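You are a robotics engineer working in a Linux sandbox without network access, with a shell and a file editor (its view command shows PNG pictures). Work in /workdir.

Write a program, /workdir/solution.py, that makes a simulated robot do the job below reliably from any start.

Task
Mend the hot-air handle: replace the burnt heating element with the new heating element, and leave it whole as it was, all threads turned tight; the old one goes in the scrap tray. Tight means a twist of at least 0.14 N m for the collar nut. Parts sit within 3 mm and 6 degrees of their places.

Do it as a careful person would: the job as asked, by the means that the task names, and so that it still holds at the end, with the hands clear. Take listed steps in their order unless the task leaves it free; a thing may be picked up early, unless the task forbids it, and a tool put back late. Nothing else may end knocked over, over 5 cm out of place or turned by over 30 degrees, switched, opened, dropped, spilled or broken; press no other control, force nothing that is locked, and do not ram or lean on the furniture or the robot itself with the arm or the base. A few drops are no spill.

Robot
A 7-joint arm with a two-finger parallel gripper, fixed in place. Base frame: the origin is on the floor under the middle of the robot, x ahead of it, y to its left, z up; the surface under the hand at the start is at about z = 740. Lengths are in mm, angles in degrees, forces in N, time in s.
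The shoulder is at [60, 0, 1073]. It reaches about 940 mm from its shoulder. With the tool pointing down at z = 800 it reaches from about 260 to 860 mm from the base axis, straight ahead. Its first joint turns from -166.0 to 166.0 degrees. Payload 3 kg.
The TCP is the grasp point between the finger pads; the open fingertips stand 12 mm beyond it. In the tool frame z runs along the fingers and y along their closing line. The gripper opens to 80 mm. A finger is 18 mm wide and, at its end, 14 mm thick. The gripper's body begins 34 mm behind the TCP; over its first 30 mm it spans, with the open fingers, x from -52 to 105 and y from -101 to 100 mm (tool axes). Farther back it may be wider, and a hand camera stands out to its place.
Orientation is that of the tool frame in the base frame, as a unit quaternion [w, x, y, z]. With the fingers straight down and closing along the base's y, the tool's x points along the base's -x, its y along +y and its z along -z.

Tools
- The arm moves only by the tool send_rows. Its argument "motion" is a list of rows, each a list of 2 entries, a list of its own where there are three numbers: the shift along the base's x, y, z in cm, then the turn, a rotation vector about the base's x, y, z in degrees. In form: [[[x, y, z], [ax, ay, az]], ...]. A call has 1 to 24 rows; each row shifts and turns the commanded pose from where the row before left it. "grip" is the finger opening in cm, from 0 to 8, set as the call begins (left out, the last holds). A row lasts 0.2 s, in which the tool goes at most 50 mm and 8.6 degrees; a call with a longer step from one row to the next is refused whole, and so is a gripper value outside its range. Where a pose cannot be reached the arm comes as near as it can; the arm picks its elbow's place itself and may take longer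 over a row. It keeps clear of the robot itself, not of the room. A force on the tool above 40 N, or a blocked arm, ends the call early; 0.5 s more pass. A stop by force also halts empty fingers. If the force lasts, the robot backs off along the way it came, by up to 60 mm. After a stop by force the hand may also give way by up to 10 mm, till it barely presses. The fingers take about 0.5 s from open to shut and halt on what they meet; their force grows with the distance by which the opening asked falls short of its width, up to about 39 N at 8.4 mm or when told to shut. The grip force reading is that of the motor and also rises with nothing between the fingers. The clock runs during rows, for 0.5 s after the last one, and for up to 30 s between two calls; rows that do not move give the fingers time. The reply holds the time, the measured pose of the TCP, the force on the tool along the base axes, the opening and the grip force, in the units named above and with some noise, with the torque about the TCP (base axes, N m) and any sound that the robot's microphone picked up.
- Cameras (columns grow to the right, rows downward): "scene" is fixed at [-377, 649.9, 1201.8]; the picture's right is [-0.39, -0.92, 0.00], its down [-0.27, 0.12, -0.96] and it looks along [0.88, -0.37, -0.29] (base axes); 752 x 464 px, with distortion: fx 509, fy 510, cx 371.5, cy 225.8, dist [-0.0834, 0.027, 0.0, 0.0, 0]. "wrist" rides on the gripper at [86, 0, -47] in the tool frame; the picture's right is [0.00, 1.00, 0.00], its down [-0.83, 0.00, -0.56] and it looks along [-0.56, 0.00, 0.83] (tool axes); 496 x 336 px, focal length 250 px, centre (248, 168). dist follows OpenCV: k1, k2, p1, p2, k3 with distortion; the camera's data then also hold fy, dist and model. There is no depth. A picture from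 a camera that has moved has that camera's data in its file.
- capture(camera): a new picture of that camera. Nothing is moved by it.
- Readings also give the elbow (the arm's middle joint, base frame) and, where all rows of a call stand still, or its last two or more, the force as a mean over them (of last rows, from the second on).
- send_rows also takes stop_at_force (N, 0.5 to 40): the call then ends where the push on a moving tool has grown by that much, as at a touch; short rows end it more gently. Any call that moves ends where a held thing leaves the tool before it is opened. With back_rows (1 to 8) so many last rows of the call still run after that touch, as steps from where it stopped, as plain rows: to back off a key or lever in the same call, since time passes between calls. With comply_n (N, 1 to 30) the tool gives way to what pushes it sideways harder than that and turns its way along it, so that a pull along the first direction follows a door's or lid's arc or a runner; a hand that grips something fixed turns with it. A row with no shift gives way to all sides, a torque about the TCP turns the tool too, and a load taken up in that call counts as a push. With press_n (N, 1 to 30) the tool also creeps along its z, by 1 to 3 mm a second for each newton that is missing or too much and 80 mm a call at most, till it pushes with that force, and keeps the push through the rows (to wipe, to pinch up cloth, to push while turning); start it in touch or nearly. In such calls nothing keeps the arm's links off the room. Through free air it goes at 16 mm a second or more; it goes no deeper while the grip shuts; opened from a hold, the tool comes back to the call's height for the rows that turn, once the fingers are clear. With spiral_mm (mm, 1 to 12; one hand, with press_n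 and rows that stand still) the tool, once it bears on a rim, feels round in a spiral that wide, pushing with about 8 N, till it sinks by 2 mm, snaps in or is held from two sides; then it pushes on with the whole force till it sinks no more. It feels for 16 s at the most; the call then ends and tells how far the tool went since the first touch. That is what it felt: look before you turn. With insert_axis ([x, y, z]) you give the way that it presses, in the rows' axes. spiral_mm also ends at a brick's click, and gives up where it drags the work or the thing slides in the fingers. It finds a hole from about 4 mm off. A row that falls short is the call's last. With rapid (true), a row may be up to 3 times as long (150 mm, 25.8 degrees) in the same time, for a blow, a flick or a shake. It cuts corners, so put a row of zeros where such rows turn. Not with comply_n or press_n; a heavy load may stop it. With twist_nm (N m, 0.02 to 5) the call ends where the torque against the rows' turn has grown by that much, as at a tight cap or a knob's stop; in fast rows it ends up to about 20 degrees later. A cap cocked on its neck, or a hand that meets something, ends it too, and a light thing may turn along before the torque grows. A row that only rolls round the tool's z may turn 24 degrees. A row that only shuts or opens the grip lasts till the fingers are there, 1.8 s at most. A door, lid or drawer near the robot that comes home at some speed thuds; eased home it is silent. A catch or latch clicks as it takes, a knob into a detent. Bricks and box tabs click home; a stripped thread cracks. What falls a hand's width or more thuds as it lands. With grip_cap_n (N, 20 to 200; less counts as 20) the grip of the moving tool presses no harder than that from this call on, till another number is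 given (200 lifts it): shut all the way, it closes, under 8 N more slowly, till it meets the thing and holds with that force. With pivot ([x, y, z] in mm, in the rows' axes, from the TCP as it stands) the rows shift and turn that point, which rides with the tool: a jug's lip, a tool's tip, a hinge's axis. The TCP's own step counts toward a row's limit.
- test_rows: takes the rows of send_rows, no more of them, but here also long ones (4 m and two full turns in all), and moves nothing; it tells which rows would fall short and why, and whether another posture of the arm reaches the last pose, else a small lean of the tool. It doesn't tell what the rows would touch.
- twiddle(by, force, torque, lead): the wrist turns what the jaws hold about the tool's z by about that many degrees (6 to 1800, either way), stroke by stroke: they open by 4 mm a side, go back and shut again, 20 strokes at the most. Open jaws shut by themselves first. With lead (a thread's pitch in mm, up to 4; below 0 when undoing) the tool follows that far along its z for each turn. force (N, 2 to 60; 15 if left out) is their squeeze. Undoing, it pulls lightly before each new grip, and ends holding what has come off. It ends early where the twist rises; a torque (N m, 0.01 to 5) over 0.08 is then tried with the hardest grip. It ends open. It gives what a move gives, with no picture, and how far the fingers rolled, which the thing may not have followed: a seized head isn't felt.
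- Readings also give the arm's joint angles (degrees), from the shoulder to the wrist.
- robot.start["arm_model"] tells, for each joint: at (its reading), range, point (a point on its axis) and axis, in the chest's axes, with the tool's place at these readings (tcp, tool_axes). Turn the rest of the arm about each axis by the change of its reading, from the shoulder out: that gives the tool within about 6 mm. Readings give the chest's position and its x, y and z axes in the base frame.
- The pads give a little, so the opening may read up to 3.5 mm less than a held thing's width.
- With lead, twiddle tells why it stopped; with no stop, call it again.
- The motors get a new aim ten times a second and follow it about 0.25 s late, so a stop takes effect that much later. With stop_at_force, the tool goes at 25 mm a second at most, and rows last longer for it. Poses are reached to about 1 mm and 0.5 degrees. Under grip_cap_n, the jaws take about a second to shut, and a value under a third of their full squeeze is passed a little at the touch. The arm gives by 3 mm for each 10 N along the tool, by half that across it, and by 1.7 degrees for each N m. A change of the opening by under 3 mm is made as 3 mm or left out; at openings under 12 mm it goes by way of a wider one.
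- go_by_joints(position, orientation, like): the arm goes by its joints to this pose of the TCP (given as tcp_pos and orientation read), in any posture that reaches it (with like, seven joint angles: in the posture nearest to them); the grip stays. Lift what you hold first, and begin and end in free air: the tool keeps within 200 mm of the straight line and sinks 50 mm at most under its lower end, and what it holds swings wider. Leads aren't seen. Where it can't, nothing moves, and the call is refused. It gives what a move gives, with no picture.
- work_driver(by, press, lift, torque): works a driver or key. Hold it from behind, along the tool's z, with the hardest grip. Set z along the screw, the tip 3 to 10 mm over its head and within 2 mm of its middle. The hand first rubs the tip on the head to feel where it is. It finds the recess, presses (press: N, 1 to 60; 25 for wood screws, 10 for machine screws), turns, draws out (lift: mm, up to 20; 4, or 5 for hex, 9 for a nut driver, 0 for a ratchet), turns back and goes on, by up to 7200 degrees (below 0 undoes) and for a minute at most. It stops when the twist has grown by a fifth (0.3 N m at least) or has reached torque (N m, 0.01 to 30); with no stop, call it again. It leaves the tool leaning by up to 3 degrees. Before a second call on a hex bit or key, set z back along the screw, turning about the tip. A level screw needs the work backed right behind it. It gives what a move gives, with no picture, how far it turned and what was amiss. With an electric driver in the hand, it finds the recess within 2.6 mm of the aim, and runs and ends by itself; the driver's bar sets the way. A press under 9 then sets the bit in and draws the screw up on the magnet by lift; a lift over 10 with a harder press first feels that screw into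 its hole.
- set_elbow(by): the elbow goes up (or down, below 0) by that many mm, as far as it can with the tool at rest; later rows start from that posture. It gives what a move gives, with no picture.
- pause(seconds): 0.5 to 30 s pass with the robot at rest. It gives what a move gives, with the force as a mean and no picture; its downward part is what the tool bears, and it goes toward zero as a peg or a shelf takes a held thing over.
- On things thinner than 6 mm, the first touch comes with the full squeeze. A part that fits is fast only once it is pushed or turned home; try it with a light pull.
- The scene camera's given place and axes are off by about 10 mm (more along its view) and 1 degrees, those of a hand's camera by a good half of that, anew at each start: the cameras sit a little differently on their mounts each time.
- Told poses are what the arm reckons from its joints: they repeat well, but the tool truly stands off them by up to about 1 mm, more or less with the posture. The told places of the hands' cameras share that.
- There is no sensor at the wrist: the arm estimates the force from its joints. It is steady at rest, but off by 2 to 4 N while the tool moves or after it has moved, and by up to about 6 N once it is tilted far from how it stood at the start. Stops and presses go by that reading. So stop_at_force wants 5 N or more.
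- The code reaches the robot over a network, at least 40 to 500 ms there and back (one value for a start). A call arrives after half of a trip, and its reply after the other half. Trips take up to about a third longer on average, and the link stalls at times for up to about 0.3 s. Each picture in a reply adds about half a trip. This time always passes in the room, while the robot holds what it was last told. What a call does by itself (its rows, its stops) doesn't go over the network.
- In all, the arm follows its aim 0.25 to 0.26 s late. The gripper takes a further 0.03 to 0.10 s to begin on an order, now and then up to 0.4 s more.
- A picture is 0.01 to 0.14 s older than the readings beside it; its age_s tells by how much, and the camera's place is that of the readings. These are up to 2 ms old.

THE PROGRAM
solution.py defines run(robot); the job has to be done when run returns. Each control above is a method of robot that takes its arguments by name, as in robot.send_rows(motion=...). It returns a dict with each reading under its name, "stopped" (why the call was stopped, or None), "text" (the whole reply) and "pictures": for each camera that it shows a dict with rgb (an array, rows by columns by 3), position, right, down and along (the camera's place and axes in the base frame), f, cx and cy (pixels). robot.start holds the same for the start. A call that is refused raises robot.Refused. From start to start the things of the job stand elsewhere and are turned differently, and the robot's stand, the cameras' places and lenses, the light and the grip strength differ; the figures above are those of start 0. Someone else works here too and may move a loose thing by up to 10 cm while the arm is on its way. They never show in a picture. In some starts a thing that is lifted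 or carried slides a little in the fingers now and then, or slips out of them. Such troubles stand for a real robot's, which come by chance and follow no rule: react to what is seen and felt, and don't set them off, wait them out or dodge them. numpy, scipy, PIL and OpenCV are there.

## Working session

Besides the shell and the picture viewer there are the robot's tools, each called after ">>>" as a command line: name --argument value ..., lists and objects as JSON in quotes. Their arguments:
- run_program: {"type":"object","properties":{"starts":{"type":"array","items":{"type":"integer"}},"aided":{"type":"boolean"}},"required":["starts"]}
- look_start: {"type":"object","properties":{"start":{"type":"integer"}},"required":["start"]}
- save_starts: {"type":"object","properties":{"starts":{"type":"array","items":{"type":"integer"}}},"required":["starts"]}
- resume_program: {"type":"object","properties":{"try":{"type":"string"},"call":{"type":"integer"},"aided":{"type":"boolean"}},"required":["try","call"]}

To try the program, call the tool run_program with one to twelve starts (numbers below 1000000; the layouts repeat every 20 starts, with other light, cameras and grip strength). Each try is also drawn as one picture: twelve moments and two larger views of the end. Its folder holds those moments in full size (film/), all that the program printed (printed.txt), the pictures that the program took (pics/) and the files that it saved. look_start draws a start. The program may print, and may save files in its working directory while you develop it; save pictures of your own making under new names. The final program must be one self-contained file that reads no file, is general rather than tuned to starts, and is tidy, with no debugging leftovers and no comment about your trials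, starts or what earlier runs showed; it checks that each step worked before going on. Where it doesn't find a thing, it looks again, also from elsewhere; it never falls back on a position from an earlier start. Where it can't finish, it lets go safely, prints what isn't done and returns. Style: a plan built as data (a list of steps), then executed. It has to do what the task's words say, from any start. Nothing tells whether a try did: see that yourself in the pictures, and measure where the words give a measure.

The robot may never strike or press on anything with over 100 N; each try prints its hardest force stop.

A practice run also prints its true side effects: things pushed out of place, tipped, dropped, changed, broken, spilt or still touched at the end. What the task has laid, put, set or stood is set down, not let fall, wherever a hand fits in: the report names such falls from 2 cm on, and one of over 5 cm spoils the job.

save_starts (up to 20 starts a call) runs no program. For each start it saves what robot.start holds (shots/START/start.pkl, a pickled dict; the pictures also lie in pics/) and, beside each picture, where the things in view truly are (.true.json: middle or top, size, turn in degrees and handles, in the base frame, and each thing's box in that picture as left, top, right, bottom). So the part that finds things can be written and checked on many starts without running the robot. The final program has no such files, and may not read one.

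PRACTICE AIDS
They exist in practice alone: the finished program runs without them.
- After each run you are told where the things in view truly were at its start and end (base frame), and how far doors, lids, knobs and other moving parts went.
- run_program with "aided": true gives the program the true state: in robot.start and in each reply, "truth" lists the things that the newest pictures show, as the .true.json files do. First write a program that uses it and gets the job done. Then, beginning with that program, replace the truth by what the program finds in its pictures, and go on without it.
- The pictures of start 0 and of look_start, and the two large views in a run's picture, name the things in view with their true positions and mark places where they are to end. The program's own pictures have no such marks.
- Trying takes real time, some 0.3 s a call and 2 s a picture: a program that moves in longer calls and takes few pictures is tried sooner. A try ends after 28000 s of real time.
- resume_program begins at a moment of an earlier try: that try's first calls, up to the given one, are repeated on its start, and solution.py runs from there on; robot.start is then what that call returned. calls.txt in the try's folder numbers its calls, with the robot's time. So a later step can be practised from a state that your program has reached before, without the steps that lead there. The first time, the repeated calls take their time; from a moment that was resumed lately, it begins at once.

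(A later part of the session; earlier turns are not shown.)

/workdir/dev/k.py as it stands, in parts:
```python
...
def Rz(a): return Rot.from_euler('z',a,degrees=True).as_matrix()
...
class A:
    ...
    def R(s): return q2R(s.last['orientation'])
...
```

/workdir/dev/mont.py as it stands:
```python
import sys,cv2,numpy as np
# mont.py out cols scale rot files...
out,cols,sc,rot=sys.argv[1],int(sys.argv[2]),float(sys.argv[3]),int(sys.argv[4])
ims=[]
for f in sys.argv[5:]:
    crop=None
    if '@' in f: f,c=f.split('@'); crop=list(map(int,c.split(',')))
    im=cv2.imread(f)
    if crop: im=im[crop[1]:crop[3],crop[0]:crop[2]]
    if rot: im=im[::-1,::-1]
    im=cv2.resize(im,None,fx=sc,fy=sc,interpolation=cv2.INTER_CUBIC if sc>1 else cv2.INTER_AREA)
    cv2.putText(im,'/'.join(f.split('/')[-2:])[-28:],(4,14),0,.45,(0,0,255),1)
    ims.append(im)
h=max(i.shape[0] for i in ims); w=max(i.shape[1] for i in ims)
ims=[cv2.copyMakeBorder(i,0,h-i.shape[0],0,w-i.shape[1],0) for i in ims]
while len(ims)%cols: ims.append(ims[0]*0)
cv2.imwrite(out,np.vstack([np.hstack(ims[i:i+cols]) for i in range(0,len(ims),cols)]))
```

>>> run_program --starts '[0,1,2,3,4,5,6,7,8,9]' --aided true

```text
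start 0: the program ran to its end; ended at 27 s after 18 calls; force stops 0; side effects: none; picture: runs/014_start0/film.png
truly, at the start (base frame, mm): steel barrel middle [327.0, 426.0, 896.0], turned -45.0 degrees; new heating element middle [224.0, 421.0, 747.0], turned 5.0 degrees; collar nut middle [327.0, 426.0, 856.0], turned -45.0 degrees; scrap top [454.0, 408.0, 744.0], turned -48.0 degrees; new screen middle [449.0, 194.0, 752.0], turned -45.0 degrees; washer middle [376.0, 151.0, 752.0], turned -45.0 degrees; washer middle [346.0, 181.0, 752.0], turned -45.0 degrees; washer middle [406.0, 122.0, 752.0], turned -45.0 degrees
truly, at the end (base frame, mm): steel barrel middle [327.0, 426.0, 896.0], turned -45.0 degrees; new heating element middle [224.0, 421.0, 747.0], turned 5.0 degrees; collar nut middle [327.0, 426.0, 856.0], turned -45.0 degrees; scrap tray middle [454.0, 408.0, 754.0], turned -48.0 degrees; open smartphone middle [512.0, 257.0, 754.0], turned -45.0 degrees; washer middle [346.0, 181.0, 752.0], turned -45.0 degrees; new screen middle [449.0, 194.0, 752.0], turned -45.0 degrees; parts mat middle [486.0, 231.0, 745.0], turned -45.0 degrees; washer middle [376.0, 151.0, 752.0], turned -45.0 degrees; parts mat middle [365.0, 554.0, 752.0], turned -39.0 degrees; red silicone pad middle [575.0, 320.0, 753.0], turned -45.0 degrees; leaflet middle [552.0, 586.0, 873.0], turned -44.0 degrees; washer middle [406.0, 122.0, 752.0], turned -45.0 degrees; washer middle [436.0, 92.0, 752.0], turned -45.0 degrees; end fence middle [500.0, 68.0, 750.0], turned 135.0 degrees
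 t 25.7 p [363.6, 356.9, 925.2] rv [ 60.9 -36.7 105.3] F [1.5, -0.1, 2.6] T [0.11, 0.18, -0.09] w 55.1 0.0 q [39.1, 6.5, -6.9, 142.6, 77.5, 63.2, -145.0] None

start 1: the program ran to its end; ended at 26 s after 18 calls; force stops 0; side effects: none; picture: runs/014_start1/film.png
truly, at the start (base frame, mm): steel barrel middle [256.0, 496.0, 896.0], turned -45.0 degrees; new heating element middle [206.0, 676.0, 747.0], turned -149.0 degrees; collar nut middle [256.0, 496.0, 856.0], turned -45.0 degrees; open smartphone middle [441.0, 328.0, 754.0], turned -45.0 degrees; new screen middle [378.0, 265.0, 752.0], turned -45.0 degrees; parts mat middle [415.0, 302.0, 745.0], turned -45.0 degrees; red silicone pad middle [504.0, 391.0, 753.0], turned -45.0 degrees; end fence middle [430.0, 139.0, 750.0], turned 135.0 degrees; washer middle [365.0, 163.0, 752.0], turned -45.0 degrees; washer middle [335.0, 192.0, 752.0], turned -45.0 degrees
truly, at the end (base frame, mm): steel barrel middle [256.0, 496.0, 896.0], turned -45.0 degrees; new heating element middle [206.0, 676.0, 747.0], turned -149.0 degrees; collar nut middle [256.0, 496.0, 856.0], turned -45.0 degrees; scrap tray middle [370.0, 464.0, 754.0], turned -41.0 degrees; open smartphone middle [441.0, 328.0, 754.0], turned -45.0 degrees; new screen middle [378.0, 265.0, 752.0], turned -45.0 degrees; washer middle [276.0, 252.0, 752.0], turned -45.0 degrees; parts mat middle [415.0, 302.0, 745.0], turned -45.0 degrees; leaflet middle [469.0, 652.0, 873.0], turned -43.0 degrees; red silicone pad middle [504.0, 391.0, 753.0], turned -45.0 degrees; parts mat middle [172.0, 585.0, 752.0], turned -57.0 degrees; washer middle [305.0, 222.0, 752.0], turned -45.0 degrees; washer middle [335.0, 192.0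, 752.0], turned -45.0 degrees; washer middle [365.0, 163.0, 752.0], turned -45.0 degrees; end fence middle [430.0, 139.0, 750.0], turned 135.0 degrees
 t 24.8 p [304.7, 434.6, 924.8] rv [ 66.1 -31.8 114.2] F [-0.7, -2.2, 3.0] T [0.11, 0.03, -0.21] w 55.0 0.0 q [52.5, 10.2, -8.0, 137.6, 78.5, 63.0, -143.2] None

start 2: the program ran to its end; ended at 27 s after 18 calls; force stops 0; side effects: none; picture: runs/014_start2/film.png
truly, at the start (base frame, mm): steel barrel middle [256.0, 567.0, 896.0], turned -45.0 degrees; new heating element middle [314.0, 636.0, 747.0], turned 89.0 degrees; collar nut middle [256.0, 567.0, 856.0], turned -45.0 degrees; scrap top [382.0, 548.0, 744.0], turned -47.0 degrees; new screen middle [378.0, 336.0, 752.0], turned -45.0 degrees; open smartphone middle [441.0, 399.0, 754.0], turned -45.0 degrees; parts mat middle [415.0, 373.0, 745.0], turned -45.0 degrees; washer middle [305.0, 293.0, 752.0], turned -45.0 degrees; washer middle [335.0, 263.0, 752.0], turned -45.0 degrees; washer middle [276.0, 322.0, 752.0], turned -45.0 degrees; washer middle [365.0, 233.0, 752.0], turned -45.0 degrees
truly, at the end (base frame, mm): steel barrel middle [256.0, 567.0, 896.0], turned -45.0 degrees; new heating element middle [314.0, 636.0, 747.0], turned 89.0 degrees; collar nut middle [256.0, 567.0, 856.0], turned -45.0 degrees; scrap top [382.0, 548.0, 744.0], turned -47.0 degrees; scrap tray middle [382.0, 548.0, 754.0], turned -47.0 degrees; open smartphone middle [441.0, 399.0, 754.0], turned -45.0 degrees; new screen middle [378.0, 336.0, 752.0], turned -45.0 degrees; parts mat middle [415.0, 373.0, 745.0], turned -45.0 degrees; washer middle [276.0, 322.0, 752.0], turned -45.0 degrees; red silicone pad middle [504.0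, 462.0, 753.0], turned -45.0 degrees; parts mat middle [297.0, 752.0, 752.0], turned -72.0 degrees; leaflet middle [514.0, 763.0, 873.0], turned -44.0 degrees
 t 25.2 p [307.1, 508.0, 924.7] rv [ 67.2 -30.7 116.3] F [0.1, 0.6, 1.1] T [-0.06, 0.08, -0.17] w 54.9 0.0 q [55.3, 18.0, -5.3, 126.2, 79.2, 62.1, -138.8] None

start 3: the program ran to its end; ended at 29 s after 18 calls; force stops 0; side effects: none; picture: runs/014_start3/film.png
truly, at the start (base frame, mm): steel barrel middle [256.0, 496.0, 896.0], turned -45.0 degrees; new heating element middle [277.0, 635.0, 747.0], turned 138.0 degrees; collar nut middle [256.0, 496.0, 856.0], turned -45.0 degrees; scrap top [368.0, 467.0, 744.0], turned -36.0 degrees; washer middle [365.0, 163.0, 752.0], turned -45.0 degrees; end fence middle [430.0, 139.0, 750.0], turned 135.0 degrees; washer middle [335.0, 192.0, 752.0], turned -45.0 degrees; washer middle [305.0, 222.0, 752.0], turned -45.0 degrees; new screen middle [378.0, 265.0, 752.0], turned -45.0 degrees; clamp bar middle [486.0, 40.0, 745.0], turned 45.0 degrees; washer middle [276.0, 252.0, 752.0], turned -45.0 degrees; clamp bar middle [528.0, 83.0, 745.0], turned 45.0 degrees
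truly, at the end (base frame, mm): steel barrel middle [256.0, 496.0, 896.0], turned -45.0 degrees; new heating element middle [277.0, 635.0, 747.0], turned 138.0 degrees; collar nut middle [256.0, 496.0, 856.0], turned -45.0 degrees; scrap tray middle [368.0, 467.0, 754.0], turned -36.0 degrees; open smartphone middle [441.0, 328.0, 754.0], turned -45.0 degrees; new screen middle [378.0, 265.0, 752.0], turned -45.0 degrees; washer middle [276.0, 252.0, 752.0], turned -45.0 degrees; parts mat middle [415.0, 302.0, 745.0], turned -45.0 degrees; red silicone pad middle [504.0, 391.0, 753.0], turned -45.0 degrees; parts mat middle [191.0, 597.0, 752.0], turned -32.0 degrees; washer middle [305.0, 222.0, 752.0], turned -45.0 degrees; leaflet middle [486.0, 667.0, 873.0], turned -42.0 degrees; washer middle [335.0, 192.0, 752.0], turned -45.0 degrees; washer middle [365.0, 163.0, 752.0], turned -45.0 degrees; end fence middle [430.0, 139.0, 750.0], turned 135.0 degrees
 t 27.4 p [304.3, 435.4, 925.0] rv [ 66.1 -32.  114.2] F [3.2, -0.5, 1.4] T [-0.2, 0.23, 0.47] w 55.1 0.0 q [51.7, 10.2, -7.2, 137.6, 78.5, 63.0, -143.3] None

start 4: the program ran to its end; ended at 37 s after 18 calls; force stops 0; side effects: none; picture: runs/014_start4/film.png
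truly, at the start (base frame, mm): steel barrel middle [326.0, 638.0, 896.0], turned -45.0 degrees; new heating element middle [280.0, 733.0, 748.0], turned 39.0 degrees; collar nut middle [326.0, 638.0, 856.0], turned -45.0 degrees; scrap top [437.0, 608.0, 744.0], turned -47.0 degrees
truly, at the end (base frame, mm): steel barrel middle [326.0, 638.0, 896.0], turned -45.0 degrees; new heating element middle [280.0, 733.0, 748.0], turned 39.0 degrees; collar nut middle [326.0, 638.0, 856.0], turned -45.0 degrees; scrap top [437.0, 608.0, 744.0], turned -47.0 degrees; scrap tray middle [437.0, 608.0, 754.0], turned -47.0 degrees; open smartphone middle [512.0, 470.0, 754.0], turned -45.0 degrees; washer middle [346.0, 393.0, 752.0], turned -45.0 degrees; new screen middle [449.0, 407.0, 752.0], turned -45.0 degrees; parts mat middle [486.0, 444.0, 745.0], turned -45.0 degrees; red silicone pad middle [575.0, 533.0, 753.0], turned -45.0 degrees; leaflet middle [553.0, 796.0, 873.0], turned -44.0 degrees; parts mat middle [321.0, 767.0, 752.0], turned -47.0 degrees
 t 34.2 p [372.9, 576.0, 924.9] rv [ 65.6 -32.4 113.4] F [0.4, -0.4, 0.4] T [0.08, 0.1, 0.12] w 55.0 0.1 q [53.7, 29.3, -4.5, 108.6, 78.7, 61.9, -131.6] None

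start 5: the program ran to its end; ended at 29 s after 18 calls; force stops 0; side effects: none; picture: runs/014_start5/film.png
truly, at the start (base frame, mm): steel barrel middle [291.0, 532.0, 896.0], turned -45.0 degrees; new heating element middle [361.0, 666.0, 749.0], turned -121.0 degrees; collar nut middle [291.0, 532.0, 856.0], turned -45.0 degrees; scrap top [405.0, 496.0, 744.0], turned -42.0 degrees; end fence middle [465.0, 174.0, 750.0], turned 135.0 degrees
truly, at the end (base frame, mm): steel barrel middle [291.0, 532.0, 896.0], turned -45.0 degrees; new heating element middle [361.0, 666.0, 749.0], turned -121.0 degrees; collar nut middle [291.0, 532.0, 856.0], turned -45.0 degrees; scrap top [405.0, 496.0, 744.0], turned -42.0 degrees; scrap tray middle [405.0, 496.0, 754.0], turned -42.0 degrees; open smartphone middle [477.0, 363.0, 754.0], turned -45.0 degrees; washer middle [311.0, 287.0, 752.0], turned -45.0 degrees; new screen middle [414.0, 301.0, 752.0], turned -45.0 degrees; parts mat middle [450.0, 337.0, 745.0], turned -45.0 degrees; red silicone pad middle [540.0, 426.0, 753.0], turned -45.0 degrees; washer middle [341.0, 257.0, 752.0], turned -45.0 degrees; parts mat middle [323.0, 703.0, 752.0], turned -32.0 degrees; washer middle [371.0, 228.0, 752.0], turned -45.0 degrees; leaflet middle [535.0, 725.0, 873.0], turned -43.0 degrees; washer middle [400.0, 198.0, 752.0], turned -45.0 degrees; end fence middle [465.0, 174.0, 750.0], turned 135.0 degrees
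 t 27.4 p [337.2, 468.8, 925.0] rv [ 64.9 -32.6 112.5] F [-3.4, -2.0, 0.4] T [-0.09, -0.51, -0.31] w 55.1 0.0 q [39.4, 15.5, 5.9, 129.9, 77.1, 59.7, -139.5] None

start 6: the program ran to its end; ended at 26 s after 18 calls; force stops 0; side effects: none; picture: runs/014_start6/film.png
truly, at the start (base frame, mm): steel barrel middle [532.0, 70.0, 896.0], turned -90.0 degrees; new heating element middle [577.0, 171.0, 747.0], turned -119.0 degrees; collar nut middle [532.0, 70.0, 856.0], turned -90.0 degrees; scrap top [599.0, -31.0, 744.0], turned -86.0 degrees
truly, at the end (base frame, mm): steel barrel middle [532.0, 70.0, 896.0], turned -90.0 degrees; new heating element middle [577.0, 171.0, 747.0], turned -119.0 degrees; collar nut middle [532.0, 70.0, 856.0], turned -90.0 degrees; scrap top [599.0, -31.0, 744.0], turned -86.0 degrees; scrap tray middle [599.0, -31.0, 754.0], turned -86.0 degrees; parts mat middle [638.0, 79.0, 752.0], turned -92.0 degrees; washer middle [373.0, -117.0, 752.0], turned -90.0 degrees; open smartphone middle [544.0, -180.0, 754.0], turned -90.0 degrees; new screen middle [455.0, -180.0, 752.0], turned -90.0 degrees; parts mat middle [507.0, -180.0, 745.0], turned -90.0 degrees; red silicone pad middle [633.0, -180.0, 753.0], turned -90.0 degrees; leaflet middle [797.0, 27.0, 873.0], turned -88.0 degrees
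 t 24.6 p [503.5, -2.7, 925.1] rv [ 35.7 -52.6  62.1] F [-1.6, -3.7, -1.7] T [0.28, -0.27, -0.09] w 54.9 0.1 q [-7.7, 3.6, -11.2, 146.5, 76.5, 63.7, -146.4] None

start 7: the program ran to its end; ended at 27 s after 18 calls; force stops 0; side effects: none; picture: runs/014_start7/film.png
truly, at the start (base frame, mm): steel barrel middle [682.0, 220.0, 896.0], turned -90.0 degrees; new heating element middle [742.0, 266.0, 748.0], turned -154.0 degrees; collar nut middle [682.0, 220.0, 856.0], turned -90.0 degrees; scrap top [733.0, 121.0, 744.0], turned -96.0 degrees
truly, at the end (base frame, mm): steel barrel middle [682.0, 220.0, 896.0], turned -90.0 degrees; new heating element middle [742.0, 266.0, 748.0], turned -154.0 degrees; collar nut middle [682.0, 220.0, 856.0], turned -90.0 degrees; scrap top [733.0, 121.0, 744.0], turned -96.0 degrees; scrap tray middle [733.0, 121.0, 754.0], turned -96.0 degrees; open smartphone middle [694.0, -30.0, 754.0], turned -90.0 degrees; washer middle [523.0, 33.0, 752.0], turned -90.0 degrees; new screen middle [605.0, -30.0, 752.0], turned -90.0 degrees; parts mat middle [657.0, -30.0, 745.0], turned -90.0 degrees; red silicone pad middle [783.0, -30.0, 753.0], turned -90.0 degrees; washer middle [523.0, -9.0, 752.0], turned -90.0 degrees; leaflet middle [957.0, 175.0, 873.0], turned -92.0 degrees; parts mat middle [778.0, 326.0, 752.0], turned -102.0 degrees; washer middle [523.0, -51.0, 752.0], turned -90.0 degrees
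 t 25.7 p [668.0, 143.0, 924.8] rv [ 41.5 -49.5  71.6] F [-2.0, -0.8, 2.4] T [-0.05, 0.16, -0.19] w 55.1 0.1 q [4.9, 25.3, -4.4, 114.9, 78.6, 61.8, -133.8] None

start 8: the program ran to its end; ended at 30 s after 18 calls; force stops 0; side effects: none; picture: runs/014_start8/film.png
truly, at the start (base frame, mm): steel barrel middle [482.0, 170.0, 896.0], turned -90.0 degrees; new heating element middle [375.0, 89.0, 747.0], turned 28.0 degrees; collar nut middle [482.0, 170.0, 856.0], turned -90.0 degrees; scrap top [559.0, 66.0, 744.0], turned -85.0 degrees; end fence middle [352.0, -206.0, 750.0], turned 90.0 degrees; washer middle [323.0, -143.0, 752.0], turned -90.0 degrees; clamp bar middle [382.0, -315.0, 745.0], turned 0.0 degrees; new screen middle [405.0, -80.0, 752.0], turned -90.0 degrees; washer middle [323.0, -101.0, 752.0], turned -90.0 degrees; clamp bar middle [322.0, -315.0, 745.0], turned 0.0 degrees
truly, at the end (base frame, mm): steel barrel middle [482.0, 170.0, 896.0], turned -90.0 degrees; new heating element middle [375.0, 89.0, 747.0], turned 28.0 degrees; collar nut middle [482.0, 170.0, 856.0], turned -90.0 degrees; scrap tray middle [559.0, 66.0, 754.0], turned -85.0 degrees; open smartphone middle [494.0, -80.0, 754.0], turned -90.0 degrees; washer middle [323.0, -17.0, 752.0], turned -90.0 degrees; new screen middle [405.0, -80.0, 752.0], turned -90.0 degrees; parts mat middle [457.0, -80.0, 745.0], turned -90.0 degrees; parts mat middle [585.0, 239.0, 752.0], turned -120.0 degrees; red silicone pad middle [583.0, -80.0, 753.0], turned -90.0 degrees; washer middle [323.0, -59.0, 752.0], turned -90.0 degrees; leaflet middle [773.0, 136.0, 873.0], turned -88.0 degrees; washer middle [323.0, -101.0, 752.0], turned -90.0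 degrees; washer middle [323.0, -143.0, 752.0], turned -90.0 degrees; end fence middle [352.0, -206.0, 750.0], turned 90.0 degrees
 t 28.3 p [470.7, 92.8, 924.5] rv [ 42.8 -49.1  73.7] F [-1.1, -0.1, -0.4] T [0.04, -0.29, 0.24] w 55.1 0.1 q [5.7, 0.9, -12.6, 150.0, 75.4, 63.8, -147.1] None

start 9: the program ran to its end; ended at 26 s after 18 calls; force stops 0; side effects: none; picture: runs/014_start9/film.png
truly, at the start (base frame, mm): steel barrel middle [326.0, 567.0, 896.0], turned -45.0 degrees; new heating element middle [273.0, 492.0, 747.0], turned 48.0 degrees; collar nut middle [326.0, 567.0, 856.0], turned -45.0 degrees; scrap top [421.0, 513.0, 744.0], turned -39.0 degrees
truly, at the end (base frame, mm): steel barrel middle [326.0, 567.0, 896.0], turned -45.0 degrees; new heating element middle [273.0, 492.0, 747.0], turned 48.0 degrees; collar nut middle [326.0, 567.0, 856.0], turned -45.0 degrees; scrap top [421.0, 513.0, 744.0], turned -39.0 degrees; scrap tray middle [421.0, 513.0, 754.0], turned -39.0 degrees; open smartphone middle [512.0, 399.0, 754.0], turned -45.0 degrees; washer middle [346.0, 323.0, 752.0], turned -45.0 degrees; new screen middle [449.0, 336.0, 752.0], turned -45.0 degrees; parts mat middle [486.0, 373.0, 745.0], turned -45.0 degrees; red silicone pad middle [575.0, 462.0, 753.0], turned -45.0 degrees; parts mat middle [291.0, 683.0, 752.0], turned -68.0 degrees; washer middle [376.0, 293.0, 752.0], turned -45.0 degrees; leaflet middle [547.0, 733.0, 873.0], turned -43.0 degrees
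 t 24.4 p [371.1, 503.0, 925.1] rv [ 64.2 -33.8 111.1] F [-3.6, -3.2, 1.5] T [0.18, -0.1, -0.36] w 55.0 0.0 q [45.6, 21.1, -0.5, 121.5, 78.3, 60.7, -136.7] None
```

>>> run_program --starts '[10,11,12,13,14,15,16,17,18,19]' --aided true

```text
start 10: the program ran to its end; ended at 30 s after 18 calls; force stops 0; side effects: none; picture: runs/015_start10/film.png
truly, at the start (base frame, mm): steel barrel middle [221.0, 532.0, 896.0], turned -45.0 degrees; new heating element middle [132.0, 673.0, 750.0], turned -75.0 degrees; collar nut middle [221.0, 532.0, 856.0], turned -45.0 degrees; scrap top [333.0, 503.0, 744.0], turned -51.0 degrees; end fence middle [394.0, 174.0, 750.0], turned 135.0 degrees; washer middle [330.0, 198.0, 752.0], turned -45.0 degrees; clamp bar middle [450.0, 76.0, 745.0], turned 45.0 degrees; clamp bar middle [493.0, 118.0, 745.0], turned 45.0 degrees; new screen middle [343.0, 301.0, 752.0], turned -45.0 degrees; washer middle [270.0, 257.0, 752.0], turned -45.0 degrees; parts mat middle [380.0, 337.0, 745.0], turned -45.0 degrees; open smartphone middle [406.0, 363.0, 754.0], turned -45.0 degrees; washer middle [240.0, 287.0, 752.0], turned -45.0 degrees; end fence middle [549.0, 19.0, 750.0], turned -45.0 degrees
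truly, at the end (base frame, mm): steel barrel middle [221.0, 532.0, 896.0], turned -45.0 degrees; new heating element middle [132.0, 673.0, 750.0], turned -75.0 degrees; collar nut middle [221.0, 532.0, 856.0], turned -45.0 degrees; scrap top [333.0, 503.0, 744.0], turned -51.0 degrees; scrap tray middle [333.0, 503.0, 754.0], turned -51.0 degrees; open smartphone middle [406.0, 363.0, 754.0], turned -45.0 degrees; new screen middle [343.0, 301.0, 752.0], turned -45.0 degrees; parts mat middle [380.0, 337.0, 745.0], turned -45.0 degrees; washer middle [240.0, 287.0, 752.0], turned -45.0 degrees; leaflet middle [446.0, 692.0, 873.0], turned -47.0 degrees; red silicone pad middle [469.0, 426.0, 753.0], turned -45.0 degrees; washer middle [270.0, 257.0, 752.0], turned -45.0 degrees; parts mat middle [183.0, 668.0, 752.0], turned -33.0 degrees
 t 27.9 p [274.1, 474.9, 925.0] rv [ 68.5 -29.6 118. ] F [0.8, 1.7, -2.2] T [0.49, 0.26, -0.19] w 55.0 0.0 q [56.6, 12.8, -6.3, 133.9, 79.0, 62.7, -141.8] None

start 11: the program ran to its end; ended at 28 s after 18 calls; force stops 0; side effects: none; picture: runs/015_start11/film.png
truly, at the start (base frame, mm): steel barrel middle [256.0, 567.0, 896.0], turned -45.0 degrees; new heating element middle [336.0, 658.0, 747.0], turned -52.0 degrees; collar nut middle [256.0, 567.0, 856.0], turned -45.0 degrees; scrap top [386.0, 564.0, 744.0], turned -44.0 degrees; parts mat middle [137.0, 600.0, 752.0], turned -15.0 degrees; washer middle [276.0, 323.0, 752.0], turned -45.0 degrees
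truly, at the end (base frame, mm): steel barrel middle [256.0, 567.0, 896.0], turned -45.0 degrees; new heating element middle [336.0, 658.0, 747.0], turned -52.0 degrees; collar nut middle [256.0, 567.0, 856.0], turned -45.0 degrees; scrap top [386.0, 564.0, 744.0], turned -44.0 degrees; scrap tray middle [386.0, 564.0, 754.0], turned -44.0 degrees; open smartphone middle [441.0, 399.0, 754.0], turned -45.0 degrees; new screen middle [378.0, 336.0, 752.0], turned -45.0 degrees; parts mat middle [415.0, 373.0, 745.0], turned -45.0 degrees; washer middle [276.0, 323.0, 752.0], turned -45.0 degrees; red silicone pad middle [504.0, 462.0, 753.0], turned -45.0 degrees; parts mat middle [137.0, 600.0, 752.0], turned -15.0 degrees; washer middle [305.0, 293.0, 752.0], turned -45.0 degrees; leaflet middle [490.0, 739.0, 873.0], turned -42.0 degrees; washer middle [335.0, 263.0, 752.0], turned -45.0 degrees; washer middle [365.0, 233.0, 752.0], turned -45.0 degrees; end fence middle [429.0, 210.0, 750.0], turned 135.0 degrees
 t 26.0 p [307.3, 508.1, 925.2] rv [ 67.2 -30.7 116.4] F [1.1, -0.3, -0.8] T [0.01, 0.1, 0.03] w 55.1 0.1 q [64.5, 18.5, -15.2, 126.0, 81.1, 64.8, -139.2] None

start 12: the program ran to its end; ended at 28 s after 18 calls; force stops 0; side effects: none; picture: runs/015_start12/film.png
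truly, at the start (base frame, mm): steel barrel middle [326.0, 497.0, 896.0], turned -45.0 degrees; new heating element middle [247.0, 447.0, 747.0], turned -143.0 degrees; collar nut middle [326.0, 497.0, 856.0], turned -45.0 degrees; scrap top [440.0, 466.0, 744.0], turned -39.0 degrees
truly, at the end (base frame, mm): steel barrel middle [326.0, 497.0, 896.0], turned -45.0 degrees; new heating element middle [247.0, 447.0, 747.0], turned -143.0 degrees; collar nut middle [326.0, 497.0, 856.0], turned -45.0 degrees; scrap top [440.0, 466.0, 744.0], turned -39.0 degrees; scrap tray middle [440.0, 466.0, 754.0], turned -39.0 degrees; open smartphone middle [512.0, 328.0, 754.0], turned -45.0 degrees; washer middle [346.0, 252.0, 752.0], turned -45.0 degrees; new screen middle [449.0, 265.0, 752.0], turned -45.0 degrees; parts mat middle [486.0, 302.0, 745.0], turned -45.0 degrees; washer middle [376.0, 222.0, 752.0], turned -45.0 degrees; red silicone pad middle [575.0, 391.0, 753.0], turned -45.0 degrees; parts mat middle [309.0, 625.0, 752.0], turned -36.0 degrees; leaflet middle [565.0, 677.0, 873.0], turned -42.0 degrees
 t 26.2 p [367.2, 430.4, 925.5] rv [ 62.9 -34.9 108.5] F [0.5, -1.4, 1.0] T [-0.06, -0.23, -0.17] w 55.1 0.0 q [44.2, 13.6, -4.9, 132.5, 78.8, 62.4, -141.2] None

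start 13: the program ran to its end; ended at 26 s after 18 calls; force stops 0; side effects: none; picture: runs/015_start13/film.png
truly, at the start (base frame, mm): steel barrel middle [362.0, 602.0, 896.0], turned -45.0 degrees; new heating element middle [444.0, 763.0, 747.0], turned -167.0 degrees; collar nut middle [362.0, 602.0, 856.0], turned -45.0 degrees; scrap top [475.0, 603.0, 744.0], turned -18.0 degrees
truly, at the end (base frame, mm): steel barrel middle [362.0, 602.0, 896.0], turned -45.0 degrees; new heating element middle [444.0, 763.0, 747.0], turned -167.0 degrees; collar nut middle [362.0, 602.0, 856.0], turned -45.0 degrees; scrap top [475.0, 603.0, 744.0], turned -18.0 degrees; scrap tray middle [475.0, 603.0, 754.0], turned -18.0 degrees; open smartphone middle [547.0, 434.0, 754.0], turned -45.0 degrees; washer middle [382.0, 358.0, 752.0], turned -45.0 degrees; new screen middle [484.0, 371.0, 752.0], turned -45.0 degrees; parts mat middle [521.0, 408.0, 745.0], turned -45.0 degrees; parts mat middle [312.0, 700.0, 752.0], turned -38.0 degrees; red silicone pad middle [610.0, 497.0, 753.0], turned -45.0 degrees; leaflet middle [609.0, 795.0, 873.0], turned -44.0 degrees
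 t 23.9 p [404.7, 537.1, 925.0] rv [ 63.5 -34.5 110. ] F [2.1, 2.0, 2.8] T [-0.31, 0.08, 0.15] w 55.0 0.0 q [50.9, 27.1, -6.3, 112.2, 79.5, 62.4, -133.3] None

start 14: the program ran to its end; ended at 33 s after 18 calls; force stops 0; side effects: none; picture: runs/015_start14/film.png
truly, at the start (base frame, mm): steel barrel middle [326.0, 567.0, 896.0], turned -45.0 degrees; new heating element middle [249.0, 538.0, 747.0], turned -98.0 degrees; collar nut middle [326.0, 567.0, 856.0], turned -45.0 degrees; scrap top [444.0, 530.0, 744.0], turned -45.0 degrees; washer middle [435.0, 234.0, 752.0], turned -45.0 degrees; end fence middle [500.0, 210.0, 750.0], turned 135.0 degrees; washer middle [406.0, 263.0, 752.0], turned -45.0 degrees; clamp bar middle [556.0, 111.0, 745.0], turned 45.0 degrees
truly, at the end (base frame, mm): steel barrel middle [326.0, 567.0, 896.0], turned -45.0 degrees; new heating element middle [249.0, 538.0, 747.0], turned -98.0 degrees; collar nut middle [326.0, 567.0, 856.0], turned -45.0 degrees; scrap top [444.0, 530.0, 744.0], turned -45.0 degrees; scrap tray middle [444.0, 530.0, 754.0], turned -45.0 degrees; open smartphone middle [512.0, 399.0, 754.0], turned -45.0 degrees; washer middle [346.0, 323.0, 752.0], turned -45.0 degrees; new screen middle [449.0, 336.0, 752.0], turned -45.0 degrees; parts mat middle [349.0, 676.0, 752.0], turned -33.0 degrees; parts mat middle [486.0, 373.0, 745.0], turned -45.0 degrees; red silicone pad middle [575.0, 462.0, 753.0], turned -45.0 degrees; washer middle [376.0, 293.0, 752.0], turned -45.0 degrees; leaflet middle [561.0, 744.0, 873.0], turned -48.0 degrees; washer middle [406.0, 263.0, 752.0], turned -45.0 degrees; washer middle [435.0, 234.0, 752.0], turned -45.0 degrees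; end fence middle [500.0, 210.0, 750.0], turned 135.0 degrees
 t 30.2 p [370.4, 503.4, 924.9] rv [ 64.1 -33.4 111.2] F [-0.5, -0.7, 1.2] T [-0.28, -0.15, 0.06] w 54.9 0.1 q [46.9, 21.1, -1.8, 121.4, 78.4, 61.0, -136.5] None

start 15: the program ran to its end; ended at 28 s after 18 calls; force stops 0; side effects: none; picture: runs/015_start15/film.png
truly, at the start (base frame, mm): steel barrel middle [170.0, -482.0, 896.0], turned 180.0 degrees; new heating element middle [166.0, -595.0, 747.0], turned -52.0 degrees; collar nut middle [170.0, -482.0, 856.0], turned 180.0 degrees; scrap top [75.0, -553.0, 744.0], turned 176.0 degrees
truly, at the end (base frame, mm): steel barrel middle [170.0, -482.0, 896.0], turned 180.0 degrees; new heating element middle [166.0, -595.0, 747.0], turned -52.0 degrees; collar nut middle [170.0, -482.0, 856.0], turned 180.0 degrees; scrap top [75.0, -553.0, 744.0], turned 176.0 degrees; scrap tray middle [75.0, -553.0, 754.0], turned 176.0 degrees; open smartphone middle [-80.0, -494.0, 754.0], turned 180.0 degrees; washer middle [-17.0, -323.0, 752.0], turned 180.0 degrees; new screen middle [-80.0, -405.0, 752.0], turned 180.0 degrees; parts mat middle [-80.0, -457.0, 745.0], turned 180.0 degrees; washer middle [-59.0, -323.0, 752.0], turned 180.0 degrees; red silicone pad middle [-80.0, -583.0, 753.0], turned 180.0 degrees; parts mat middle [291.0, -549.0, 752.0], turned 174.0 degrees; leaflet middle [125.0, -756.0, 873.0], turned 180.0 degrees; washer middle [-101.0, -323.0, 752.0], turned 180.0 degrees; washer middle [-143.0, -323.0, 752.0], turned 180.0 degrees; end fence middle [-206.0, -352.0, 750.0], turned 0.0 degrees
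 t 26.5 p [95.5, -458.7, 924.8] rv [ -8.7 -59.6 -15.5] F [-0.3, 0.3, -0.7] T [-0.21, -0.28, 0.13] w 55.0 0.0 q [-88.7, 5.8, -14.7, 143.8, 77.3, 64.0, -145.1] None

start 16: the program ran to its end; ended at 30 s after 18 calls; force stops 0; side effects: none; picture: runs/015_start16/film.png
truly, at the start (base frame, mm): steel barrel middle [532.0, 170.0, 896.0], turned -90.0 degrees; new heating element middle [598.0, 247.0, 747.0], turned 94.0 degrees; collar nut middle [532.0, 170.0, 856.0], turned -90.0 degrees; scrap top [607.0, 64.0, 744.0], turned -91.0 degrees; end fence middle [402.0, -205.0, 750.0], turned 90.0 degrees; clamp bar middle [432.0, -315.0, 745.0], turned 0.0 degrees; washer middle [373.0, -143.0, 752.0], turned -90.0 degrees; clamp bar middle [372.0, -315.0, 745.0], turned 0.0 degrees; new screen middle [455.0, -80.0, 752.0], turned -90.0 degrees; washer middle [373.0, -101.0, 752.0], turned -90.0 degrees; open smartphone middle [544.0, -80.0, 754.0], turned -90.0 degrees; parts mat middle [507.0, -80.0, 745.0], turned -90.0 degrees; end fence middle [402.0, -425.0, 750.0], turned -90.0 degrees; washer middle [373.0, -59.0, 752.0], turned -90.0 degrees
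truly, at the end (base frame, mm): steel barrel middle [532.0, 170.0, 896.0], turned -90.0 degrees; new heating element middle [598.0, 247.0, 747.0], turned 94.0 degrees; collar nut middle [532.0, 170.0, 856.0], turned -90.0 degrees; scrap top [607.0, 64.0, 744.0], turned -91.0 degrees; scrap tray middle [607.0, 64.0, 754.0], turned -91.0 degrees; open smartphone middle [544.0, -80.0, 754.0], turned -90.0 degrees; washer middle [373.0, -17.0, 752.0], turned -90.0 degrees; new screen middle [455.0, -80.0, 752.0], turned -90.0 degrees; leaflet middle [784.0, 140.0, 873.0], turned -90.0 degrees; parts mat middle [507.0, -80.0, 745.0], turned -90.0 degrees; red silicone pad middle [633.0, -80.0, 753.0], turned -90.0 degrees; washer middle [373.0, -59.0, 752.0], turned -90.0 degrees; parts mat middle [603.0, 288.0, 752.0], turned -88.0 degrees; washer middle [373.0, -101.0, 752.0], turned -90.0 degrees; washer middle [373.0, -143.0, 752.0], turned -90.0 degrees; end fence middle [402.0, -205.0, 750.0], turned 90.0 degrees
 t 28.1 p [517.7, 93.4, 924.8] rv [ 41.6 -49.7  71.9] F [1.3, 0.9, -0.4] T [0.1, 0.0, 0.26] w 55.0 0.1 q [5.7, 6.5, -11.7, 142.8, 77.8, 63.6, -145.1] None

start 17: the program ran to its end; ended at 26 s after 18 calls; force stops 0; side effects: none; picture: runs/015_start17/film.png
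truly, at the start (base frame, mm): steel barrel middle [362.0, 602.0, 896.0], turned -45.0 degrees; new heating element middle [421.0, 663.0, 747.0], turned -33.0 degrees; collar nut middle [362.0, 602.0, 856.0], turned -45.0 degrees; scrap top [499.0, 589.0, 744.0], turned -45.0 degrees; washer middle [441.0, 298.0, 752.0], turned -45.0 degrees; washer middle [412.0, 328.0, 752.0], turned -45.0 degrees; washer middle [471.0, 269.0, 752.0], turned -45.0 degrees
truly, at the end (base frame, mm): steel barrel middle [362.0, 602.0, 896.0], turned -45.0 degrees; new heating element middle [421.0, 663.0, 747.0], turned -33.0 degrees; collar nut middle [362.0, 602.0, 856.0], turned -45.0 degrees; scrap top [499.0, 589.0, 744.0], turned -45.0 degrees; scrap tray middle [499.0, 589.0, 754.0], turned -45.0 degrees; open smartphone middle [547.0, 434.0, 754.0], turned -45.0 degrees; washer middle [382.0, 358.0, 752.0], turned -45.0 degrees; new screen middle [484.0, 371.0, 752.0], turned -45.0 degrees; parts mat middle [521.0, 408.0, 745.0], turned -45.0 degrees; washer middle [412.0, 328.0, 752.0], turned -45.0 degrees; red silicone pad middle [610.0, 497.0, 753.0], turned -45.0 degrees; parts mat middle [379.0, 750.0, 752.0], turned -71.0 degrees; leaflet middle [588.0, 777.0, 873.0], turned -47.0 degrees; washer middle [441.0, 298.0, 752.0], turned -45.0 degrees; washer middle [471.0, 269.0, 752.0], turned -45.0 degrees; end fence middle [536.0, 245.0, 750.0], turned 135.0 degrees
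 t 24.4 p [404.5, 536.3, 924.6] rv [ 63.3 -34.2 110. ] F [-1.1, -0.2, 0.0] T [0.09, 0.04, -0.33] w 54.9 0.1 q [49.4, 26.9, -4.6, 112.4, 78.9, 61.7, -133.1] None

start 18: the program ran to its end; ended at 34 s after 18 calls; force stops 0; side effects: none; picture: runs/015_start18/film.png
truly, at the start (base frame, mm): steel barrel middle [362.0, 532.0, 896.0], turned -45.0 degrees; new heating element middle [296.0, 425.0, 747.0], turned -156.0 degrees; collar nut middle [362.0, 532.0, 856.0], turned -45.0 degrees; scrap top [500.0, 554.0, 744.0], turned -11.0 degrees
truly, at the end (base frame, mm): steel barrel middle [362.0, 532.0, 896.0], turned -45.0 degrees; new heating element middle [296.0, 425.0, 747.0], turned -156.0 degrees; collar nut middle [362.0, 532.0, 856.0], turned -45.0 degrees; scrap top [500.0, 554.0, 744.0], turned -11.0 degrees; scrap tray middle [500.0, 554.0, 754.0], turned -11.0 degrees; open smartphone middle [547.0, 364.0, 754.0], turned -45.0 degrees; washer middle [382.0, 287.0, 752.0], turned -45.0 degrees; new screen middle [484.0, 301.0, 752.0], turned -45.0 degrees; parts mat middle [521.0, 337.0, 745.0], turned -45.0 degrees; red silicone pad middle [610.0, 427.0, 753.0], turned -45.0 degrees; parts mat middle [386.0, 690.0, 752.0], turned -54.0 degrees; leaflet middle [608.0, 718.0, 873.0], turned -46.0 degrees
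 t 31.2 p [401.6, 464.8, 924.7] rv [ 61.8 -35.5 107.7] F [-0.3, -1.1, -0.1] T [0.11, 0.36, 0.03] w 55.0 0.0 q [51.2, 19.7, -11.6, 123.9, 80.5, 63.7, -138.3] None

start 19: the program ran to its end; ended at 28 s after 18 calls; force stops 0; side effects: none; picture: runs/015_start19/film.png
truly, at the start (base frame, mm): steel barrel middle [362.0, 532.0, 896.0], turned -45.0 degrees; new heating element middle [329.0, 741.0, 747.0], turned 162.0 degrees; collar nut middle [362.0, 532.0, 856.0], turned -45.0 degrees; scrap top [487.0, 514.0, 744.0], turned -40.0 degrees
truly, at the end (base frame, mm): steel barrel middle [362.0, 532.0, 896.0], turned -45.0 degrees; new heating element middle [329.0, 741.0, 747.0], turned 162.0 degrees; collar nut middle [362.0, 532.0, 856.0], turned -45.0 degrees; scrap top [487.0, 514.0, 744.0], turned -40.0 degrees; scrap tray middle [487.0, 514.0, 754.0], turned -40.0 degrees; open smartphone middle [547.0, 364.0, 754.0], turned -45.0 degrees; washer middle [382.0, 287.0, 752.0], turned -45.0 degrees; new screen middle [484.0, 301.0, 752.0], turned -45.0 degrees; parts mat middle [521.0, 337.0, 745.0], turned -45.0 degrees; parts mat middle [365.0, 652.0, 752.0], turned -16.0 degrees; washer middle [411.0, 258.0, 752.0], turned -45.0 degrees; red silicone pad middle [610.0, 427.0, 753.0], turned -45.0 degrees; leaflet middle [587.0, 694.0, 873.0], turned -45.0 degrees; washer middle [441.0, 228.0, 752.0], turned -45.0 degrees; washer middle [471.0, 198.0, 752.0], turned -45.0 degrees; end fence middle [536.0, 175.0, 750.0], turned 135.0 degrees
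 t 26.5 p [401.8, 464.1, 924.7] rv [ 61.9 -35.5 107.5] F [-0.2, 0.1, -1.5] T [0.51, -0.1, 0.29] w 55.0 0.1 q [41.5, 19.3, -1.4, 124.1, 78.3, 61.0, -137.8] None
```

```bash
cd /workdir; cat > dev/data.py <<'EOF'
import pickle,glob,numpy as np
def rdir(s): return f'/workdir/runs/{"014" if s<10 else "015"}_start{s}/'
def load(s,n): return pickle.load(open(rdir(s)+n+'.pkl','rb'))
def start(s): return pickle.load(open(f'/workdir/shots/{s}/start.pkl','rb'))
def truth(s):
    T={}
    for n in ['v0','v1','v2','v3','v4','v5','s5','v6']:
        for t in load(s,n)['truth']:
            k=t['name']
            if k=='parts mat' and t['size'][0]<100: k='mat'
            T[k]=t
    return T
EOF
cd dev; python3 -c "
from data import *
from k import *
for s in range(20):
    T=truth(s); b=T['steel barrel']; H=np.array(b['centre']); uy=b['yaw']+90; R=Rz(uy)
    f=lambda n,o=0:(np.round((R.T@(np.array(T[n]['centre'])-H))[:2]).astype(int).tolist(),int((T[n]['yaw']+o-uy+180)%360-180))
    rad=np.degrees(np.arctan2(H[1],H[0]-60))
    e=np.array(T['new heating element']['centre'])
    print(s,'r',int(np.hypot(H[0]-60,H[1])),'u-rad',int((uy-rad+180)%360-180),'card',f('leaflet',90),'tray',f('scrap tray',90),'mat',f('mat',90),'el',f('new heating element',90),'r_el',int(np.hypot(e[0]-60,e[1])),'blue',f('parts mat',90)[0])
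"; cd ..; python3 dev/mont.py dev/v.png 4 0.9 1 $(for s in 014_start4 015_start13 014_start5; do for v in v0 v1 v2 v4; do echo runs/$s/$v.png; done; done)
```

```text
0 r 502 u-rad -12 card ([272, -46], 1) tray ([77, -103], -3) mat ([117, 64], 6) el ([-76, 69], 50) r_el 451 blue [-25, -250]
1 r 533 u-rad -23 card ([261, -40], 2) tray ([58, -103], 4) mat ([4, 122], -12) el ([92, 163], -104) r_el 691 blue [-25, -250]
2 r 599 u-rad -25 card ([321, -44], 1) tray ([76, -103], -2) mat ([160, 102], -27) el ([90, 8], 134) r_el 684 blue [-25, -250]
3 r 533 u-rad -23 card ([284, -42], 3) tray ([59, -100], 9) mat ([25, 117], 13) el ([113, 83], -177) r_el 671 blue [-25, -250]
4 r 691 u-rad -22 card ([272, -49], 1) tray ([57, -100], -2) mat ([88, 95], -2) el ([35, 100], 84) r_el 765 blue [-24, -250]
5 r 579 u-rad -21 card ([309, -36], 2) tray ([55, -106], 3) mat ([144, 98], 13) el ([144, 45], -76) r_el 730 blue [-25, -250]
6 r 477 u-rad -8 card ([265, -43], 2) tray ([67, -101], 4) mat ([106, 9], -2) el ([45, 101], -29) r_el 544 blue [-25, -250]
7 r 659 u-rad -19 card ([275, -45], -2) tray ([51, -99], -6) mat ([96, 106], -12) el ([60, 46], -64) r_el 732 blue [-25, -250]
8 r 454 u-rad -21 card ([291, -34], 2) tray ([77, -104], 5) mat ([103, 69], -30) el ([-107, -81], 118) r_el 327 blue [-25, -250]
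9 r 626 u-rad -19 card ([274, -39], 2) tray ([29, -105], 6) mat ([57, 107], -23) el ([-91, -16], 93) r_el 536 blue [-24, -250]
10 r 555 u-rad -28 card ([272, -46], -2) tray ([59, -100], -6) mat ([69, 123], 12) el ([37, 163], -30) r_el 676 blue [-25, -250]
11 r 599 u-rad -25 card ([287, -44], 3) tray ([90, -94], 1) mat ([-61, 107], 30) el ([121, 8], -7) r_el 713 blue [-25, -250]
12 r 563 u-rad -16 card ([296, -42], 3) tray ([59, -103], 6) mat ([78, 103], 9) el ([-91, 21], -98) r_el 484 blue [-25, -251]
13 r 673 u-rad -18 card ([311, -38], 1) tray ([81, -79], 27) mat ([34, 105], 7) el ([172, 56], -122) r_el 854 blue [-25, -250]
14 r 626 u-rad -19 card ([291, -41], -3) tray ([57, -110], 0) mat ([93, 61], 12) el ([-75, 34], -53) r_el 570 blue [-24, -250]
15 r 494 u-rad -12 card ([274, -45], 0) tray ([71, -95], -4) mat ([67, 121], -6) el ([113, -4], 128) r_el 604 blue [-25, -250]
16 r 501 u-rad -19 card ([252, -30], 0) tray ([75, -106], -1) mat ([71, 118], 2) el ([66, 77], -176) r_el 591 blue [-25, -250]
17 r 673 u-rad -18 card ([284, -36], -2) tray ([88, -106], 0) mat ([117, 93], -26) el ([85, 1], 12) r_el 754 blue [-25, -250]
18 r 611 u-rad -15 card ([305, -42], -1) tray ([113, -82], 34) mat ([129, 95], -9) el ([-122, -29], -111) r_el 486 blue [-25, -250]
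19 r 611 u-rad -15 card ([274, -45], 0) tray ([76, -101], 5) mat ([87, 83], 29) el ([124, 171], -153) r_el 788 blue [-25, -250]
```

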